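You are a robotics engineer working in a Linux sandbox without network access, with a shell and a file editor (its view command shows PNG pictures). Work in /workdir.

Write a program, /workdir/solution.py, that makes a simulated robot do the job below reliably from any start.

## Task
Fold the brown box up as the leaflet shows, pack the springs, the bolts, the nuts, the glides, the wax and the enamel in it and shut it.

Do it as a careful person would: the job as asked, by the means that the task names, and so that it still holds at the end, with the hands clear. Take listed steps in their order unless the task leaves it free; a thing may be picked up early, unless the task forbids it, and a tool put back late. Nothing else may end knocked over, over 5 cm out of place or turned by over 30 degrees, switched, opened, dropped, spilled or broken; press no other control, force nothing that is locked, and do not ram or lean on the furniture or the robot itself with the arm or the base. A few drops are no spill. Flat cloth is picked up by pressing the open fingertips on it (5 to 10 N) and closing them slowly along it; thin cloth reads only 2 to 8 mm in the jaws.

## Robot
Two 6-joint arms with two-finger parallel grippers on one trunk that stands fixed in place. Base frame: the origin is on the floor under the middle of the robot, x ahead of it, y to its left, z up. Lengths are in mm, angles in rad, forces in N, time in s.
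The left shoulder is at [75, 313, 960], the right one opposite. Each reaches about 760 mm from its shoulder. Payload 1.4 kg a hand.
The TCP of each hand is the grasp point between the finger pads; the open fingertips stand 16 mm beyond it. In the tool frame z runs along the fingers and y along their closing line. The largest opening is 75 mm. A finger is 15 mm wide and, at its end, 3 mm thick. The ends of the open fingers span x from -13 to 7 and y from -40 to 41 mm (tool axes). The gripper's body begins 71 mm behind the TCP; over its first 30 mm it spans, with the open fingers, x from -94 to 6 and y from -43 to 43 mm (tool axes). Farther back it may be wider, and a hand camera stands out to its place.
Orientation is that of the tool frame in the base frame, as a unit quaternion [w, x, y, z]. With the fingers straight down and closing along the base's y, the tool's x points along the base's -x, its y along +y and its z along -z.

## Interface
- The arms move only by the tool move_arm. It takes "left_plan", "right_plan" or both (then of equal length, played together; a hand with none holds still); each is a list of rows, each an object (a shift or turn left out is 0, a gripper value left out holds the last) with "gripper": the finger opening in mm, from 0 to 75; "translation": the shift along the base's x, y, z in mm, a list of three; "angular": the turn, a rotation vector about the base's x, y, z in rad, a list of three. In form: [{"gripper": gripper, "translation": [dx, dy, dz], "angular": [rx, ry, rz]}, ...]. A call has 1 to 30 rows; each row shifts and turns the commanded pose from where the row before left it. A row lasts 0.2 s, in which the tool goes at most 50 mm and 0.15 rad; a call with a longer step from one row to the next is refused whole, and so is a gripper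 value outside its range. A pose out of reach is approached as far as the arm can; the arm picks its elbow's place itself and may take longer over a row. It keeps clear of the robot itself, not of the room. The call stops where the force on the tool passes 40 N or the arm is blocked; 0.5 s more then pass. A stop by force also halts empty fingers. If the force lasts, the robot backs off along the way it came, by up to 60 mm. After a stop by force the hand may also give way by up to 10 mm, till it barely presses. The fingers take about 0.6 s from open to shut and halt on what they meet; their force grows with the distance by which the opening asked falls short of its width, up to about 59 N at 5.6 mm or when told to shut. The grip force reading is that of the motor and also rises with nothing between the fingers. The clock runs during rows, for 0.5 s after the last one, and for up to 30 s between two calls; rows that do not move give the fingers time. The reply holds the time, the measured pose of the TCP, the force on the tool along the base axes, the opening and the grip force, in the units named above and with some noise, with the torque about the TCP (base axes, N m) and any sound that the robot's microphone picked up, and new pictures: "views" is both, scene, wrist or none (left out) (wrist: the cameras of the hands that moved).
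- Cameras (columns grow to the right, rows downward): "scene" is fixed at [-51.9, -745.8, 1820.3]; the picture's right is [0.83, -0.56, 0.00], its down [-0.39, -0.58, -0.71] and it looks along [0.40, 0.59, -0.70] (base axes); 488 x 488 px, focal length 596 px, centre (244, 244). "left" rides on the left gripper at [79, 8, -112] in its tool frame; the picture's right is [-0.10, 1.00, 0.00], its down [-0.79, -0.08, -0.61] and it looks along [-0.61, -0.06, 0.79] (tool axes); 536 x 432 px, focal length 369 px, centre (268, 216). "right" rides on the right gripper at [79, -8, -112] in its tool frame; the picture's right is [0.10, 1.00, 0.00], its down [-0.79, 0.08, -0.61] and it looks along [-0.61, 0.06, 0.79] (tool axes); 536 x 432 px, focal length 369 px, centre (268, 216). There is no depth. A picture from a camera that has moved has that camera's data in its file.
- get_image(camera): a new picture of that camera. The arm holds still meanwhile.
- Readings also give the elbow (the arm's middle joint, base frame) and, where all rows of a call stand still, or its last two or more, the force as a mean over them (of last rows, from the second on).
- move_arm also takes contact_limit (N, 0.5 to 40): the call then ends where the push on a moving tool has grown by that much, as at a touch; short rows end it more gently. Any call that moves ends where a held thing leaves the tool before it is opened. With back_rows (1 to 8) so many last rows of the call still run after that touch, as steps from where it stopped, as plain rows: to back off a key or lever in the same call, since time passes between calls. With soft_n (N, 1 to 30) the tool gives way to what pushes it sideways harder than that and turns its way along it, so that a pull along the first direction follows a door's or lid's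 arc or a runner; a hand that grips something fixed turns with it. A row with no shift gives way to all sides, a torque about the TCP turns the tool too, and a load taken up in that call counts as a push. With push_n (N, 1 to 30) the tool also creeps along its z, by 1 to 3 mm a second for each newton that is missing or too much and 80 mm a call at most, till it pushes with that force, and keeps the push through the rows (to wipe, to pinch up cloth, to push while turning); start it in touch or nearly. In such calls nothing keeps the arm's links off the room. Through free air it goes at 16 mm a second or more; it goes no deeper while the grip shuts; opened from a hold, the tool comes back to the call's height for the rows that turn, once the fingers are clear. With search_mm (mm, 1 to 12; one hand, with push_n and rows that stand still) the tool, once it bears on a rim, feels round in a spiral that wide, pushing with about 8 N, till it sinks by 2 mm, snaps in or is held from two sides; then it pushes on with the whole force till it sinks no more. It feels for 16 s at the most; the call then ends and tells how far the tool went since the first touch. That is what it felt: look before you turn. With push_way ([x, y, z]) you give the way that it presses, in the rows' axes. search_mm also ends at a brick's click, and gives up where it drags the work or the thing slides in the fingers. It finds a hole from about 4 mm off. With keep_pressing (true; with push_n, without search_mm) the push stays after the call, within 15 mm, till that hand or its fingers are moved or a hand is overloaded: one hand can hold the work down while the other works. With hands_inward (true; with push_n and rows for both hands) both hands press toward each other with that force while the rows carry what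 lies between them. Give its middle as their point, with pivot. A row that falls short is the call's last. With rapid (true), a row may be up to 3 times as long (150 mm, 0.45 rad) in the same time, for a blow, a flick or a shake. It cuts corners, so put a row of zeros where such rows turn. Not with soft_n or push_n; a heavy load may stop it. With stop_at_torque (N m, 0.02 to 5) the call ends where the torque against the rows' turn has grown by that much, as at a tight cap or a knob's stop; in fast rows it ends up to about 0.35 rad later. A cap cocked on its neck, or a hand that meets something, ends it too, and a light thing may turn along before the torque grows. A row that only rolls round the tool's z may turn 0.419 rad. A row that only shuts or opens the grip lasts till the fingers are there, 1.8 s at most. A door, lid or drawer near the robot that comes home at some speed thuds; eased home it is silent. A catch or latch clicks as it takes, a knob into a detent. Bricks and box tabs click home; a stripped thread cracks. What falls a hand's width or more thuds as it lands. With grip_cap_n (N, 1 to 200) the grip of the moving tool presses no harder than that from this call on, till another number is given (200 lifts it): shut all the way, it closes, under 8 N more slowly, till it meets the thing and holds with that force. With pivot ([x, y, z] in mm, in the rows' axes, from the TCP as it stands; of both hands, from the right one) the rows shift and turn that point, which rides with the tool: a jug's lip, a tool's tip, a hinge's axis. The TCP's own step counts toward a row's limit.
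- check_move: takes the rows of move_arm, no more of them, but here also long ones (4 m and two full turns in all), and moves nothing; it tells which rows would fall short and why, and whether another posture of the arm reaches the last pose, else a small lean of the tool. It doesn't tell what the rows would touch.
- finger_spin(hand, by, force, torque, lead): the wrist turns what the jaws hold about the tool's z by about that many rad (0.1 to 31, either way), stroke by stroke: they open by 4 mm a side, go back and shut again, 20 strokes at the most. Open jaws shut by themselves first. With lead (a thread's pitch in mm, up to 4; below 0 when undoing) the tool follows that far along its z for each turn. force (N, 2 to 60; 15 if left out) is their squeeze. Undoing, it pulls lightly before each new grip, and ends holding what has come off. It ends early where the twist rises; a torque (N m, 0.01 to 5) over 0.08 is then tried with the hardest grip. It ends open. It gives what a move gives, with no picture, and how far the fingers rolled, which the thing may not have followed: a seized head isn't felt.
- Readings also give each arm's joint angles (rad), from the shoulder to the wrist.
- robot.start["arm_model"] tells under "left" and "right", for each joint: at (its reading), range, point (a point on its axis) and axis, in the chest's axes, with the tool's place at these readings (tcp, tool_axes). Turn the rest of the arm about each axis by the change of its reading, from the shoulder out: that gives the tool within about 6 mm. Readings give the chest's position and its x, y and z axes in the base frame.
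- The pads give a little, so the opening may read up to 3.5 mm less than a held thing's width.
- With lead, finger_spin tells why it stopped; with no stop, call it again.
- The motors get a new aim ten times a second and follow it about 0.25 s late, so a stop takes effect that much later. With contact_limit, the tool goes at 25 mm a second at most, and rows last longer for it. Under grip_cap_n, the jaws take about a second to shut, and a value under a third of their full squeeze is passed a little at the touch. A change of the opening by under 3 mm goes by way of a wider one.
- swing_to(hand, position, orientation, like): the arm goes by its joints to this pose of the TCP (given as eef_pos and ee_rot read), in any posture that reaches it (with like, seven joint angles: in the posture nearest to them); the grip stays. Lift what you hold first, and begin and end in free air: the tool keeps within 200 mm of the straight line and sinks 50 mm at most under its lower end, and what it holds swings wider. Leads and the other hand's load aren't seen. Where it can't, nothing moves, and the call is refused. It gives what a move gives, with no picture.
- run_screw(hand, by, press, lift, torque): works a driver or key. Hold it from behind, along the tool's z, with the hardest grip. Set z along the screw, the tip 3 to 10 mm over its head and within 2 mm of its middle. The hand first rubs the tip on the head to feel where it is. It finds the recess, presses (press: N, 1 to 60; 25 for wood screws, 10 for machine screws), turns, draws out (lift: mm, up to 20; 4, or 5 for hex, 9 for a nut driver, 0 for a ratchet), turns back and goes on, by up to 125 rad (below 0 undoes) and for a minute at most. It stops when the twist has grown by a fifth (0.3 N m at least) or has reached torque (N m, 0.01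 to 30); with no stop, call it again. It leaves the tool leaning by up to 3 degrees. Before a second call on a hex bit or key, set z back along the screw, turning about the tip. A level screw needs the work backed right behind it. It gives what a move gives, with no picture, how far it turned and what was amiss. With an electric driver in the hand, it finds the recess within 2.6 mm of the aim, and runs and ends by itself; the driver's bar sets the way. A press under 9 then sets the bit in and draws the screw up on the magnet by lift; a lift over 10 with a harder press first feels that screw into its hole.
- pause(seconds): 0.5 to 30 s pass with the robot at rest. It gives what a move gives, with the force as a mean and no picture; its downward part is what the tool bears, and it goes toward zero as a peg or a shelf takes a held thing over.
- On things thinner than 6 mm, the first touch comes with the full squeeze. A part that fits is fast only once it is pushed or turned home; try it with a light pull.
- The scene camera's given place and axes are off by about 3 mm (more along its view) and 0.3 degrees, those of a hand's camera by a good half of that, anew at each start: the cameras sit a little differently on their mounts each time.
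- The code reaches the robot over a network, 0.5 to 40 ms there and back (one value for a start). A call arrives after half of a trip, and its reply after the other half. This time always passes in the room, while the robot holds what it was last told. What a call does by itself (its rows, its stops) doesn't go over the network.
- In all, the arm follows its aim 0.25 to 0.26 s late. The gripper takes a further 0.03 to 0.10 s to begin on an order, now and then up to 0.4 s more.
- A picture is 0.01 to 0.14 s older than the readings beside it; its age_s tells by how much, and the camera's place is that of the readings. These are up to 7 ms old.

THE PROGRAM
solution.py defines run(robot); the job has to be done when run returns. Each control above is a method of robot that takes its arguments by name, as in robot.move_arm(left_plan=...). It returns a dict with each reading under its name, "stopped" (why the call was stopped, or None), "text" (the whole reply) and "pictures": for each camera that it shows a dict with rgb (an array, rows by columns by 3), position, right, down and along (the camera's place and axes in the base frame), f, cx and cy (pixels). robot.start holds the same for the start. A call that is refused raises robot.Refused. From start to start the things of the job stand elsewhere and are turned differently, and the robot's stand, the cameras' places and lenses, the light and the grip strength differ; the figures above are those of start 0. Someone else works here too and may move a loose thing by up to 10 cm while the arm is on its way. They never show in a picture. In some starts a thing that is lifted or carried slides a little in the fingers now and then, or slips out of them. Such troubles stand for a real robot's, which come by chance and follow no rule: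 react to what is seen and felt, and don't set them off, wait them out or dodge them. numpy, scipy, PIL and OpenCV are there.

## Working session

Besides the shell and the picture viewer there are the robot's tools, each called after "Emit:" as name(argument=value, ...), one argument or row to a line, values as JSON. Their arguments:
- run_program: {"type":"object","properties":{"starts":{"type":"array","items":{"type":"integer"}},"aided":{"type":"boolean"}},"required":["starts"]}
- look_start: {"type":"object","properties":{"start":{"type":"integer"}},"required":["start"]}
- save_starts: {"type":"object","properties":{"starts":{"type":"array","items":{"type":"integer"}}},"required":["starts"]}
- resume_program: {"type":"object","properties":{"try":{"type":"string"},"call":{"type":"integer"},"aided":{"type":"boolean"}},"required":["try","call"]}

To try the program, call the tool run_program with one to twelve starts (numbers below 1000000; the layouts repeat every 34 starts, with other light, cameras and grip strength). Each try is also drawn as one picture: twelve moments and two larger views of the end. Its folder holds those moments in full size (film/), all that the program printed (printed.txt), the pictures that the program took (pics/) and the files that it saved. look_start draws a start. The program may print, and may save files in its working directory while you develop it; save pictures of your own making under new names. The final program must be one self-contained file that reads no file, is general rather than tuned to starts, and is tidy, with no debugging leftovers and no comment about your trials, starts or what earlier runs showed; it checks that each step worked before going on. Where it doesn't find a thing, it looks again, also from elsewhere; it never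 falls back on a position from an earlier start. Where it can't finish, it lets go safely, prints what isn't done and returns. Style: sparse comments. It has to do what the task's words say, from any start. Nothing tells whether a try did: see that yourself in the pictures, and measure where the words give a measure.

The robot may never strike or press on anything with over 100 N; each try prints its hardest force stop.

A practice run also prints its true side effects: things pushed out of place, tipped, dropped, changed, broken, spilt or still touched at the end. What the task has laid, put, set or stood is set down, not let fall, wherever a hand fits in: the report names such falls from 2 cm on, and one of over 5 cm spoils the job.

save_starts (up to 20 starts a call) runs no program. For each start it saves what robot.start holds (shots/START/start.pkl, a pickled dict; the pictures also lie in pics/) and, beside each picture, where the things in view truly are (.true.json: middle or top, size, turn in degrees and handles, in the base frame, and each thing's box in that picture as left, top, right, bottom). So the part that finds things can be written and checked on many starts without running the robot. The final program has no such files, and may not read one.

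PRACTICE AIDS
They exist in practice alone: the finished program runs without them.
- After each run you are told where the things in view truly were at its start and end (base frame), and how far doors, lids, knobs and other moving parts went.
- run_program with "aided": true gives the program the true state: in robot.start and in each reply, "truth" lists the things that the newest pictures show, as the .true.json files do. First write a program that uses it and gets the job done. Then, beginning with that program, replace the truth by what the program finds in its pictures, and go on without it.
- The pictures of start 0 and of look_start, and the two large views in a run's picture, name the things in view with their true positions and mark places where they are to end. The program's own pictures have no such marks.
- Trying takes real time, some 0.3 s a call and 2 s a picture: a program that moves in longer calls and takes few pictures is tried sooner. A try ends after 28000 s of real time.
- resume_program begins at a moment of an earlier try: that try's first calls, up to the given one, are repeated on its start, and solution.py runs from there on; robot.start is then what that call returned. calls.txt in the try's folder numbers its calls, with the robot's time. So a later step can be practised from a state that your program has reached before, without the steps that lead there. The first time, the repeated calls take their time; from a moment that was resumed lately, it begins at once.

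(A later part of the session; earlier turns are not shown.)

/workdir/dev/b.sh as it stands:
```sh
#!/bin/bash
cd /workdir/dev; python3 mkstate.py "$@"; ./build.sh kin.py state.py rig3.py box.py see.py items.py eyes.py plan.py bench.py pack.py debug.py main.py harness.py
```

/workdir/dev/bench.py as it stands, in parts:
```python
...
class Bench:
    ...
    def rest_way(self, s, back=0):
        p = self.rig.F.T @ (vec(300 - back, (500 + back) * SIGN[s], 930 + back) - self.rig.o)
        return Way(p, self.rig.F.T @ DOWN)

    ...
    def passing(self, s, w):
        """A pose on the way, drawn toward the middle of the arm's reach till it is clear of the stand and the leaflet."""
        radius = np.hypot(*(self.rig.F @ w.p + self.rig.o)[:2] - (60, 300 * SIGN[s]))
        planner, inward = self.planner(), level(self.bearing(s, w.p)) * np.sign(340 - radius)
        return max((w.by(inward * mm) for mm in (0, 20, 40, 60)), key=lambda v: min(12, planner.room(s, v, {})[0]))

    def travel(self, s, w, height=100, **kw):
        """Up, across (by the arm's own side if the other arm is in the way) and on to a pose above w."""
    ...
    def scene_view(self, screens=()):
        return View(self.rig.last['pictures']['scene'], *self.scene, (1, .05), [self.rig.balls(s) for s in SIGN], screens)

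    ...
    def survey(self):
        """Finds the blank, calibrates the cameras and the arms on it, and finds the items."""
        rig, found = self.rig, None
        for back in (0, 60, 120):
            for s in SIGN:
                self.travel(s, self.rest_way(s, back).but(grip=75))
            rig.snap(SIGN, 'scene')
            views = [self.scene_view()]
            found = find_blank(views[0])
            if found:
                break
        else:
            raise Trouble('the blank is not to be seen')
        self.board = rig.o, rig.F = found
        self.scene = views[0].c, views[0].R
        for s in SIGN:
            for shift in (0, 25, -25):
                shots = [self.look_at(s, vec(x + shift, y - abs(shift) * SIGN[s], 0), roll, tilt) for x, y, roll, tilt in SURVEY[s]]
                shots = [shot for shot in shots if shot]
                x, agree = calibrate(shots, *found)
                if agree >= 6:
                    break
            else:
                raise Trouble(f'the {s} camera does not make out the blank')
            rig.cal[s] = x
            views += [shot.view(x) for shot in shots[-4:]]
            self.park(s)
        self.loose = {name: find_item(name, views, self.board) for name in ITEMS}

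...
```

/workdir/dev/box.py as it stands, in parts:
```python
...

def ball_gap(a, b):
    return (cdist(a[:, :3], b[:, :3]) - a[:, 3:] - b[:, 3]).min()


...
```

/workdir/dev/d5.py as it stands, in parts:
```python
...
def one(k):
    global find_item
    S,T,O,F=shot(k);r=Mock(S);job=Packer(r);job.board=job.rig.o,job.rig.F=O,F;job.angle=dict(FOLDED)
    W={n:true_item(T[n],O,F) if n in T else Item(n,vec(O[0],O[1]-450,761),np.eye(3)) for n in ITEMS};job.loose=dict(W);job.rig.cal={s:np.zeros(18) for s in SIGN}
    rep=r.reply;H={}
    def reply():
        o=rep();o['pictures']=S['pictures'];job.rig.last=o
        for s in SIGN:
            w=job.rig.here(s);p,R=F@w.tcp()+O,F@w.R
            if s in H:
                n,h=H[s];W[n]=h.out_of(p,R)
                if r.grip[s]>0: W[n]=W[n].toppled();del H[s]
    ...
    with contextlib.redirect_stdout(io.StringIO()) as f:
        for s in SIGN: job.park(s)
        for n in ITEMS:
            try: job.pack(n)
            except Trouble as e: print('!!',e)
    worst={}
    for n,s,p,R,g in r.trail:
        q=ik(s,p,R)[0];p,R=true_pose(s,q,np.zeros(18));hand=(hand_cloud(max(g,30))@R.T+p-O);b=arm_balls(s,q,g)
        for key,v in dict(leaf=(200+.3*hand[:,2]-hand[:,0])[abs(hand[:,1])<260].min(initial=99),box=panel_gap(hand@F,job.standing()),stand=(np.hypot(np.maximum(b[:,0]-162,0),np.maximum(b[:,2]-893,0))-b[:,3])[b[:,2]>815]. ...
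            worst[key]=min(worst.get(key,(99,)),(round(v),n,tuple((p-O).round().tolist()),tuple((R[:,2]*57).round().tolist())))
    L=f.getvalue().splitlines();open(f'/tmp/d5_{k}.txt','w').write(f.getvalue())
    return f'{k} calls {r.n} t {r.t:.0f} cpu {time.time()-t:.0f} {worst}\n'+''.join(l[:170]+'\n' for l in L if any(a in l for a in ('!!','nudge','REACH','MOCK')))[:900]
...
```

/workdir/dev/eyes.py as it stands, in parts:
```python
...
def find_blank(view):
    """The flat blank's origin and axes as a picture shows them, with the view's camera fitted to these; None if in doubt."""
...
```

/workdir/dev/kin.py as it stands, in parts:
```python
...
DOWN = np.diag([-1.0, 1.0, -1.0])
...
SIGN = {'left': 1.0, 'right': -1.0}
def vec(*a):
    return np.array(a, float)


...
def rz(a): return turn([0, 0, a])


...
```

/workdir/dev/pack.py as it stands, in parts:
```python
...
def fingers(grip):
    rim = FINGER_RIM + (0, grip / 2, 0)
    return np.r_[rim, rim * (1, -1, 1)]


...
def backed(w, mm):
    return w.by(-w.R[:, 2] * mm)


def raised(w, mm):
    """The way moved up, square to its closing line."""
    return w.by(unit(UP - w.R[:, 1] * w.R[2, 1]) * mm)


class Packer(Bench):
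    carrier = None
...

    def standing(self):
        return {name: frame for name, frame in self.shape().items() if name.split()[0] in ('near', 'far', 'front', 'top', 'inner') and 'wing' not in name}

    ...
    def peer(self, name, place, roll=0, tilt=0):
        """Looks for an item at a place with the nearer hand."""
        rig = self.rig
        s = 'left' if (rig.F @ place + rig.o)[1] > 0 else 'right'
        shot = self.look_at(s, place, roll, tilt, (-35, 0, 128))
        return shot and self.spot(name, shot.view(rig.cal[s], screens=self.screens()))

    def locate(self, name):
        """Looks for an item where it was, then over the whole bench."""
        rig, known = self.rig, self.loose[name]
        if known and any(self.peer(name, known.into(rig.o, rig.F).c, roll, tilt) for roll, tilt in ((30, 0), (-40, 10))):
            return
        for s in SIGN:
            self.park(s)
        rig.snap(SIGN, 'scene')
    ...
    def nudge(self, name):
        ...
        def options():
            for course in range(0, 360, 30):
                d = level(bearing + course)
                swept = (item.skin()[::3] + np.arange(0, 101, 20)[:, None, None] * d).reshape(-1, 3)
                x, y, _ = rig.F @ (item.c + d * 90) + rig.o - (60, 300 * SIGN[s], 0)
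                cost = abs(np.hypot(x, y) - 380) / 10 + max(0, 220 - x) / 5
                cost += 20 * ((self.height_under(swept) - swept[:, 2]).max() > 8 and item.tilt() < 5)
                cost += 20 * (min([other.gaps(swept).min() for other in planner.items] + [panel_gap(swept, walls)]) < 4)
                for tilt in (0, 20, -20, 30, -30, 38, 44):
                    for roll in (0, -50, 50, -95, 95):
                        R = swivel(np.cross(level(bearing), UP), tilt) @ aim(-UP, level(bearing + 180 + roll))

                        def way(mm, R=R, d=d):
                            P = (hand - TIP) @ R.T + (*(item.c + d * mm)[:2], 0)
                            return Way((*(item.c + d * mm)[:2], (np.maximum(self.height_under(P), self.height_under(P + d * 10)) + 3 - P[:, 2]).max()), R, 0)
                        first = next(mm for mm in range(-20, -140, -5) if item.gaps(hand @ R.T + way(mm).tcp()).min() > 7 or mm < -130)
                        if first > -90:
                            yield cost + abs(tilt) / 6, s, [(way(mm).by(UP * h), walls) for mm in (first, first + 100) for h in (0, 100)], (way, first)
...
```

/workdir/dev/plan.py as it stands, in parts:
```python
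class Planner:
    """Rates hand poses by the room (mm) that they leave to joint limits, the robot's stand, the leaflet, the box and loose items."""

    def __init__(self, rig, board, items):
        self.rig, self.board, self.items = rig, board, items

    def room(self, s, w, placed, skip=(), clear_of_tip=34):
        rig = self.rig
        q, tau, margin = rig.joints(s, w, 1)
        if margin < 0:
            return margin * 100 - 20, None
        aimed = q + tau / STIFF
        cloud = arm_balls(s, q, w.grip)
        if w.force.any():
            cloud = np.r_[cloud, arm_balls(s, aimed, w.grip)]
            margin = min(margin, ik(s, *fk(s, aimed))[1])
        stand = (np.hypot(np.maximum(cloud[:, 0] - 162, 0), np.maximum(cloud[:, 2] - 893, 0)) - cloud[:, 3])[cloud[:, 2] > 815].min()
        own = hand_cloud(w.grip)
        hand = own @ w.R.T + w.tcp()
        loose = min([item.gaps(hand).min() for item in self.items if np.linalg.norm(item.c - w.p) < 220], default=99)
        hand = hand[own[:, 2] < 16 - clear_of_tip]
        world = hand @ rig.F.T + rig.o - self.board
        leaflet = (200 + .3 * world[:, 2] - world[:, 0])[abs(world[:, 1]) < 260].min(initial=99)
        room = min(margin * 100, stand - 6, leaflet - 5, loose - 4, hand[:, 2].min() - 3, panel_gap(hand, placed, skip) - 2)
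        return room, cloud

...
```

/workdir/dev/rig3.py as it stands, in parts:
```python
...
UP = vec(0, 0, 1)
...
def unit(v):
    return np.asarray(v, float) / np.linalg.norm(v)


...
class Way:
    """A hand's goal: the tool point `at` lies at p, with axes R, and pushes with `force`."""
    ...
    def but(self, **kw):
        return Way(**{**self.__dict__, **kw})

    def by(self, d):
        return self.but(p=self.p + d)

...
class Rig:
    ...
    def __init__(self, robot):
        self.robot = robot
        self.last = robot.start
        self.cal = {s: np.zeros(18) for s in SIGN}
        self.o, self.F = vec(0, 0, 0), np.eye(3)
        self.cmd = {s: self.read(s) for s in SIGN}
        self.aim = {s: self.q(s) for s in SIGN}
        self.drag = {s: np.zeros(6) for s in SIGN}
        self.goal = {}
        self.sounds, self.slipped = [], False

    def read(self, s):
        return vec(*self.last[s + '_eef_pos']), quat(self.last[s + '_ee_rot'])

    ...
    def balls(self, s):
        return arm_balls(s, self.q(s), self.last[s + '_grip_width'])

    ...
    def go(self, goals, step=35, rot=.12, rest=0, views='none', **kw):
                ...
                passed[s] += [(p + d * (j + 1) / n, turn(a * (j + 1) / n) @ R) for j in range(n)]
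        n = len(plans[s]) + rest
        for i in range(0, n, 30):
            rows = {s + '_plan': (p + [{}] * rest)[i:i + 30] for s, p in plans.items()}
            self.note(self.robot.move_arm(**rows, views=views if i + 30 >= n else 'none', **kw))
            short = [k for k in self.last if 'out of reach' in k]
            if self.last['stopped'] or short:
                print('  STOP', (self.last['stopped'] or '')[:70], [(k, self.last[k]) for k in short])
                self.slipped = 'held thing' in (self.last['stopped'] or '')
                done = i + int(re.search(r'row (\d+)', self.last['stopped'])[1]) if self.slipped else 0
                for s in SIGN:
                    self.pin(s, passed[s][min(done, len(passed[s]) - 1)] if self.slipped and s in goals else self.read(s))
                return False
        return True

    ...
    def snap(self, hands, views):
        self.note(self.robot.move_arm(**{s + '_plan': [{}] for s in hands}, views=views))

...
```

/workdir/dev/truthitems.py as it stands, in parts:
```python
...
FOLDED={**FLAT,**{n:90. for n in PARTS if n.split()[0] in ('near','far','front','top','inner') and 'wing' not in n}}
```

```bash
cd /workdir/dev; export OMP_NUM_THREADS=1 OPENBLAS_NUM_THREADS=1; python3 - <<'E'
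def sub(f,*pairs):
    s=open(f).read()
    for a,b in pairs:
        assert s.count(a)>=1,(f,a)
        s=s.replace(a,b)
    open(f,'w').write(s)
sub('rig3.py',("        self.sounds, self.slipped = [], False\n","        self.sounds, self.slipped = [], False\n        self.wall = max(leftmost(self.balls('left')) + 20, 510)\n"),
("                self.slipped = 'held thing' in","                if 'blocked' in (self.last['stopped'] or '') and leftmost(self.balls('left')) > self.wall - 45:\n                    self.wall = leftmost(self.balls('left')) - 5\n                self.slipped = 'held thing' in"))
sub('box.py',("def ball_gap(a, b):","def leftmost(balls):\n    return (balls[:, 1] + balls[:, 3]).max()\n\n\ndef ball_gap(a, b):"))
sub('plan.py',("room = min(margin * 100, stand - 6,","room = min(margin * 100, stand - 6, (rig.wall - leftmost(cloud)) / 3,"),
("the robot's stand, the leaflet,","the robot's stand, the wall, the leaflet,"))
sub('bench.py',('''        p = self.rig.F.T @ (vec(300 - back, (500 + back) * SIGN[s], 930 + back) - self.rig.o)
        return Way(p, self.rig.F.T @ DOWN)''','''        rig = self.rig
        Q = rz(np.arcsin(min(.64, (rig.wall - 385) / 390)) if s == 'left' else -.7 - back / 300)
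        return Way(rig.F.T @ (vec(60, 300 * SIGN[s], 930 + back) + Q[:, 0] * 275 - rig.o), rig.F.T @ Q @ DOWN)'''),
('''        rig, found = self.rig, None
        for back in (0, 60, 120):
            for s in SIGN:
                self.travel(s, self.rest_way(s, back).but(grip=75))
            rig.snap(SIGN, 'scene')
            views = [self.scene_view()]
            found = find_blank(views[0])
            if found:
                break
''','''        rig = self.rig
        for tries in range(5):
            views = [self.scene_view()]
            found = find_blank(views[0])
            if found:
                rig.wall = found[0][1] + 525
                if tries:
                    break
            for s in SIGN:
                self.travel(s, self.rest_way(s, 40 * tries).but(grip=75))
            rig.snap(SIGN, 'scene')
'''),
("till it is clear of the stand and the leaflet.","till it is clear of the stand, the wall and the leaflet."))
sub('pack.py',('''def raised(w, mm):
    """The way moved up, square to its closing line."""
    return w.by(unit(UP - w.R[:, 1] * w.R[2, 1]) * mm)


''',''),
('''    def standing(self):''','''    def raised(self, w, mm):
        """The way moved up, square to its closing line. From under the stand's edge a hand comes out along its fingers."""
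        if (self.rig.F @ w.p + self.rig.o)[0] < 215 and w.R[0, 2] < 0:
            return backed(w, -mm / w.R[2, 2])
        return w.by(unit(UP - w.R[:, 1] * w.R[2, 1]) * mm)

    def standing(self):'''),
("cost = abs(np.hypot(x, y) - 380) / 10 + max(0, 220 - x) / 5","cost = abs(np.hypot(x, y) - 380) / 10 + max(0, 220 - x) / 5 + max(0, y + 300 * SIGN[s] + 170 - rig.wall) / 3"))
import re
s=open('pack.py').read()
s=re.sub(r'(?<![\w.])(?<!def )raised\(','self.raised(',s)
open('pack.py','w').write(s)
sub('d5.py',("job.angle=dict(FOLDED)\n","job.angle=dict(FOLDED);job.rig.wall=O[1]+525\n"),("dict(leaf=","dict(wall=O[1]+525-leftmost(b),leaf="),("(round(v),n,tuple((p-O).round().tolist()),tuple((R[:,2]*57).round().tolist())))","(round(v),n))"))
E
./b.sh; grep -n "raised" pack.py | cut -c1-170; time python3 d5.py 7 8 13 14 18 17 2 10
```

```text
129:    def raised(self, w, mm):
202:            ok = rig.go({s: self.raised(w, h)}, step=6, rest=2)
273:        rig.reach(s, self.raised(w, 24), tol=1.5, step=15, grip_cap_n=25)
276:            shut = self.raised(w, above + (above > 0)).but(grip=0)
282:                if rig.go({s: [self.raised(shut, 30), backed(self.raised(shut, 30), 45)]}, step=10) and rig.last[s + '_grip_width'] > width - 6:
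292:        clear = self.raised(now, 30)
294:        rig.go({s: [self.raised(now, 10), self.raised(now, 30), clear, backed(clear, 15).but(grip=75)]}, step=12, rest=3)
302:            self.lower(s, self.raised(now, -now.p[2] - 8), now.p[2] + 8)
316:            if not rig.reach(s, self.raised(w, 26), tol=1.5, step=15) or rig.last[s + '_grip_width'] < width - 6:
7 calls 178 t 306 cpu 19 {'wall': (39, 0), 'leaf': (14, 16), 'box': (6, 29), 'stand': (15, 63)}
8 calls 176 t 293 cpu 44 {'wall': (30, 0), 'leaf': (64, 78), 'box': (2, 58), 'stand': (22, 130)}
13 calls 177 t 300 cpu 41 {'wall': (46, 2), 'leaf': (96, 17), 'box': (4, 27), 'stand': (37, 163)}
14 calls 189 t 312 cpu 47 {'wall': (52, 60), 'leaf': (-3, 11), 'box': (4, 41), 'stand': (63, 0)}
  nudge springs (np.float64(-4.972363860098717), 15, np.float64(19.972363860098717)) [236.  371.1  -5.8] [165.3 300.3   5.2] [ 33.9   9.1 -44.9] [-0.2  1.   0.1]
18 calls 190 t 322 cpu 47 {'wall': (42, 4), 'leaf': (82, 16), 'box': (3, 187), 'stand': (72, 10)}
  nudge springs (np.float64(-10.60157006729335), np.float64(14.268216079440018), np.float64(24.869786146733368)) [174.2 389.1  -5.8] [147.5 292.7   5.2] [ 34.    8.8 -44.
17 calls 174 t 303 cpu 41 {'wall': (30, 60), 'leaf': (0, 14), 'box': (1, 113), 'stand': (24, 88)}
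2 calls 168 t 283 cpu 43 {'wall': (88, 2), 'leaf': (84, 47), 'box': (5, 28), 'stand': (38, 93)}
10 calls 176 t 298 cpu 32 {'wall': (45, 47), 'leaf': (0, 14), 'box': (5, 27), 'stand': (24, 32)}

real	2m45.477s
user	5m9.279s
sys	0m0.272s
```

```bash
cd /workdir/dev; sed -n 205,268p see.py
```

```text
        e = Edges(view, o, F, angles, everything, half)
        misses, weights = e.peaks(half * .7)
        x, cover = robust_step(e.camera_rates(), misses, weights, half / 4 + .3, np.repeat((15, 5), 3), -moved)
        moved += x
        view.c, view.R = view.c + F @ x[:3], turn(F @ np.radians(x[3:])) @ view.R
    return cover, weights[abs(misses) < 1.5].sum()


class Sighting:
    """The box's place and crease angles, fitted to some views from what they last were.

    loose names the creases that may have turned far, each with its range; the free ones may have turned a little."""

    def __init__(self, views, o, F, angles, loose, free, stray):
        self.views, self.o, self.F, self.angle = views, o, F, dict(angles)
        self.support = {}
        card = EDGE_KIND != BOARD
        waiting = [NAMES.index(name) for name in loose]
        self.slide(card & ~MOVES[EDGE_PANEL][:, waiting].any(1), stray)
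        for name, (low, high) in loose.items():
            k = waiting.pop(0)
            own = card & MOVES[EDGE_PANEL, k] & ~MOVES[EDGE_PANEL][:, waiting].any(1) & ((EDGE_PANEL != k) | (EDGE_KIND == CUT))
            trials = np.arange(low, high + 1, 2.)
            support = vec(*[sum(e.support() for e in self.edges(own, 1, **{name: deg})) for deg in trials])
            k = (support - (abs(trials - angles[name]) / 40)).argmax()
            self.angle[name], self.support[name] = trials[k], support[k]
        self.refine(card, vec(3, 3, .7, *[4 if name in loose else 3 if name in free else .7 for name in NAMES[1:]]))

    def edges(self, chosen, half, **changes):
        return [Edges(v, self.o, self.F, {**self.angle, **changes}, chosen, half) for v in self.views]

    def move(self, x):
        self.o, self.F = self.o + self.F @ (*x[:2], 0), self.F @ rz(np.radians(x[2]))

    def slide(self, chosen, stray):
        steps = np.linspace(-stray, stray, 21)
        trials = grid(steps, steps, steps[::4] / 8)
        support = -((trials / (stray, stray, stray / 8)) ** 2).sum(1) * 4
        for e in self.edges(chosen, int(3.5 * stray)):
            e.score = smooth(e.score, stray / 8, 1)
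            support += e.support(trials @ e.box_rates()[:, :3].T)
        self.move(trials[support.argmax()])

    def refine(self, chosen, doubt):
        prior = np.concatenate([doubt] + [np.repeat(v.doubt, 3) for v in self.views])
        moved, cover = np.zeros(len(prior)), np.diag((prior / 2.5) ** 2)
        for _ in range(4):
            rates, misses, weights, noise = [], [], [], []
            for i, e in enumerate(self.edges(chosen, 12)):
                J = np.zeros((len(e.P), len(prior)))
                J[:, :len(doubt)] = e.box_rates()
                J[:, len(doubt) + 6 * i:][:, :6] = e.camera_rates()
                miss, weight = e.peaks(np.sqrt(6 + 3 * dot(J @ cover, J)))
                rates, misses, weights, noise = rates + [J], misses + [miss], weights + [weight], noise + [np.sqrt(.6 + dot(e.pull, e.pull))]
            rates, misses, weights, noise = [np.concatenate(a) for a in (rates, misses, weights, noise)]
            x, cover = robust_step(rates, misses, weights, noise, prior, -moved)
            moved[:len(doubt)] += x[:len(doubt)] * np.r_[1, 1, 1, doubt[3:] > 1]
            self.move(x)
            for name, deg, room in zip(NAMES[1:], x[3:], doubt[3:]):
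                self.angle[name] += deg * (room > 1)
        self.doubt = dict(zip(['x', 'y'] + NAMES, np.sqrt(np.diag(cover))))
        self.points = weights[abs(misses - rates @ x) < noise].sum()
```

```bash
cd /workdir/runs; ls -d 04[0-9]* 05[01]* | tr '\n' ' '; echo; grep -h -B3 -A7 HEARD 047_start1/printed.txt | cut -c1-210 | head -40; echo; tail -42 051_start1/printed.txt | cut -c1-190
```

```text
040_start1 041_start1 042_start1 043_start1 044_start1 045_start1 046_start1 047_start1 048_start1 049_start1 050_start1 051_start1 
242 rolled 9.3 l at [-5.2 97.5 58.4] err [-5.2 -0.3  3.4] [-0.6  1.3 -0. ] push [ 0.8  0.5 -3.9]
243 look [415.0, 55.0, 752.0] -179.0 0 {'top': 70.1, 'inner': 110.0, 'near': 88.7, 'far': 88.3}
245 look [415.0, 55.0, 752.0] -179.0 0 {'top': 74.2, 'inner': 106.0}
   HEARD 246 heard click, click
246 down l at [-4.7 98.  49.5] err [-4.7  0.2  2.5] [-0.9  1.5 -0.2] push [ 1.   0.6 -3.2]
247 look [415.0, 55.0, 752.0] -179.0 0 {'top': 80.9, 'inner': 99.5}
254 press l at [-0.5 92.9 55. ] err [-0.5 -0.  -1.5] [-0.1  0.1 -0.3] push [ -0.    0.2 -13. ]
255 look [415.0, 55.0, 752.0] -179.0 0 {'top': 85.5, 'inner': 93.7}
257 look [415.0, 55.0, 752.0] -179.0 0 {}
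== checkpoint front 259
raise far wing right room 13.6 place 0 z [ 11.9   0.  -55.8] x [ 0. -1.  0.] hold [ -28.  -255.     3.3] [ 14.4 -22.6 -50.3] [ 0.3  0.9 -0.3]

front hold 15 [ 0.  92.5 56.6] [  0.  -24.1 -51.7] [-1.  0.  0.]
beside 15.0
477 look [415.0, 60.0, 752.0] -179.0 0 {'front': 90.5, 'inner': 92.5, 'far front ear': 90.9}
480 pre r at [ -97.6 -260.9   30.4] err [-1.8  1.1 -1.8] [ 0.1 -0.   0.5] push [-0.2  0.2  2.3]
grip 2.8
482 lift r at [ -96.5 -228.1  110.7] err [-0.7 -3.7 -0.4] [-1.3  0.2 -0.3] push [0.  1.2 1.3]
483 look [414.0, 59.0, 758.0] -179.0 3 {'lid': 8.2}
484 lift r at [ -97.6 -161.   161. ] err [-1.6 -8.5  0.8] [-2.4  0.2 -0.3] push [-0.2  2.   0.6]
485 look [414.0, 59.0, 757.0] -179.0 3 {'near wing': 91.1}
490 look [413.0, 58.0, 752.0] -179.0 0 {'lid': -2.6}
== checkpoint lift 490
front hold 15 [ 0.  92.5 56.6] [  0.  -24.1 -51.7] [-1.  0.  0.]
beside 15.0
493 pre r at [  31.1 -328.2   30.2] err [-0.9  1.4 -2.5] [-0.2  0.4  0.3] push [ 0.2 -2.1  2.2]
494 50 r at [  33.  -247.8  182.4] err [1.  1.4 1.4] [ 0.7 -0.3  0.2] push [-0.   0.4 -0.1]
495 look [413.0, 57.0, 752.0] -179.0 0 {'back': 43.4, 'lid': 7.9}
496 110 r at [  4.7 -71.8 115.7] err [-1.3  4.8  1.8] [1.2 0.4 0.2] push [ 0.4 -0.  -0.2]
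497 look [413.0, 57.0, 752.0] -179.0 0 {'back': 90.5, 'lid': 21.1, 'near back ear': 90.1, 'far back ear': 90.0}
498 140 r at [  5.5 -45.3  97.7] err [-0.5  4.   1.5] [ 0.5 -0.   0.1] push [ 0.3 -0.8 -0.9]
499 look [413.0, 57.0, 752.0] -179.0 0 {'lid': 50.2}
500 156 r at [  5.7 -39.7  84. ] err [-0.3  2.7  3.6] [ 0.6 -0.1  0.3] push [ 0.3  0.8 -3.1]
501 look [413.0, 57.0, 752.0] -179.0 0 {'lid': 63.1, 'flap': 74.5}
503 161 r at [  5.8 -37.6  75.5] err [-0.2  2.8 -0. ] [ 0.2 -0.1 -0.1] push [ 0.2 -1.4 -1.2]
504 look [413.0, 57.0, 752.0] -179.0 0 {'front': 89.5, 'lid': 72.3}
506 in r at [  5.8 -35.6  75.4] err [-0.2  4.7 -0.1] [-0.   0.1  0.1] push [0.5 4.2 0.2]
506 in l at [-3.3 76.3 90. ] err [-3.3 -1.4  1.9] [-0.9  0.4 -0.3] push [ 0.3 -6.8 -2. ]
507 look [413.0, 59.0, 752.0] -179.0 0 {'back': 88.3, 'lid': 74.4, 'flap': 108.5}
508 in r at [  7.3 -34.8  73. ] err [1.3 4.3 1.4] [-0.1 -0.3  0.2] push [ 0.8  5.8 -0.8]
508 in l at [-4.5 77.4 76.4] err [-4.5 -4.1  0.5] [-1.8  0.5  0.1] push [ 0.2 -5.2 -0. ]
509 look [414.0, 60.0, 752.0] -179.0 0 {'back': 86.5, 'lid': 80.1, 'flap': 105.6}
510 in r at [  5.5 -34.5  68.3] err [-0.5  3.6  0.3] [-0.1  0.2  0.1] push [ 0.7  5.4 -0.7]
510 in l at [-4.5 78.7 67.1] err [-4.5 -5.4  2. ] [-1.9  0.7  0.1] push [ 0.4 -5.4 -1.1]
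511 look [414.0, 60.0, 752.0] -179.0 0 {'lid': 83.1, 'flap': 102.4}
513 look [415.0, 61.0, 752.0] -179.0 0 {'lid': 84.9, 'flap': 91.6}
514 shut r at [  6.3 -36.2  56.2] err [0.3 0.4 0.1] [-0.1  0.  -0.1] push [ 0.2 -0.1 -8. ]
515 look [415.0, 61.0, 752.0] -179.0 0 {'back': 87.8, 'lid': 94.0, 'flap': 85.8, 'far wing': 95.3}
516 press l at [-1.9 73.1 53.3] err [-1.9  3.1 -2.8] [-0.   0.1 -0.1] push [0.  0.2 0.3]
517 look [415.0, 61.0, 752.0] -179.0 0 {}
520 look [415.0, 60.0, 752.0] -179.0 0 {}
522 look [415.0, 60.0, 752.0] -179.0 0 {}
524 look [415.0, 60.0, 752.0] -179.0 0 {}
== checkpoint shut 524
```

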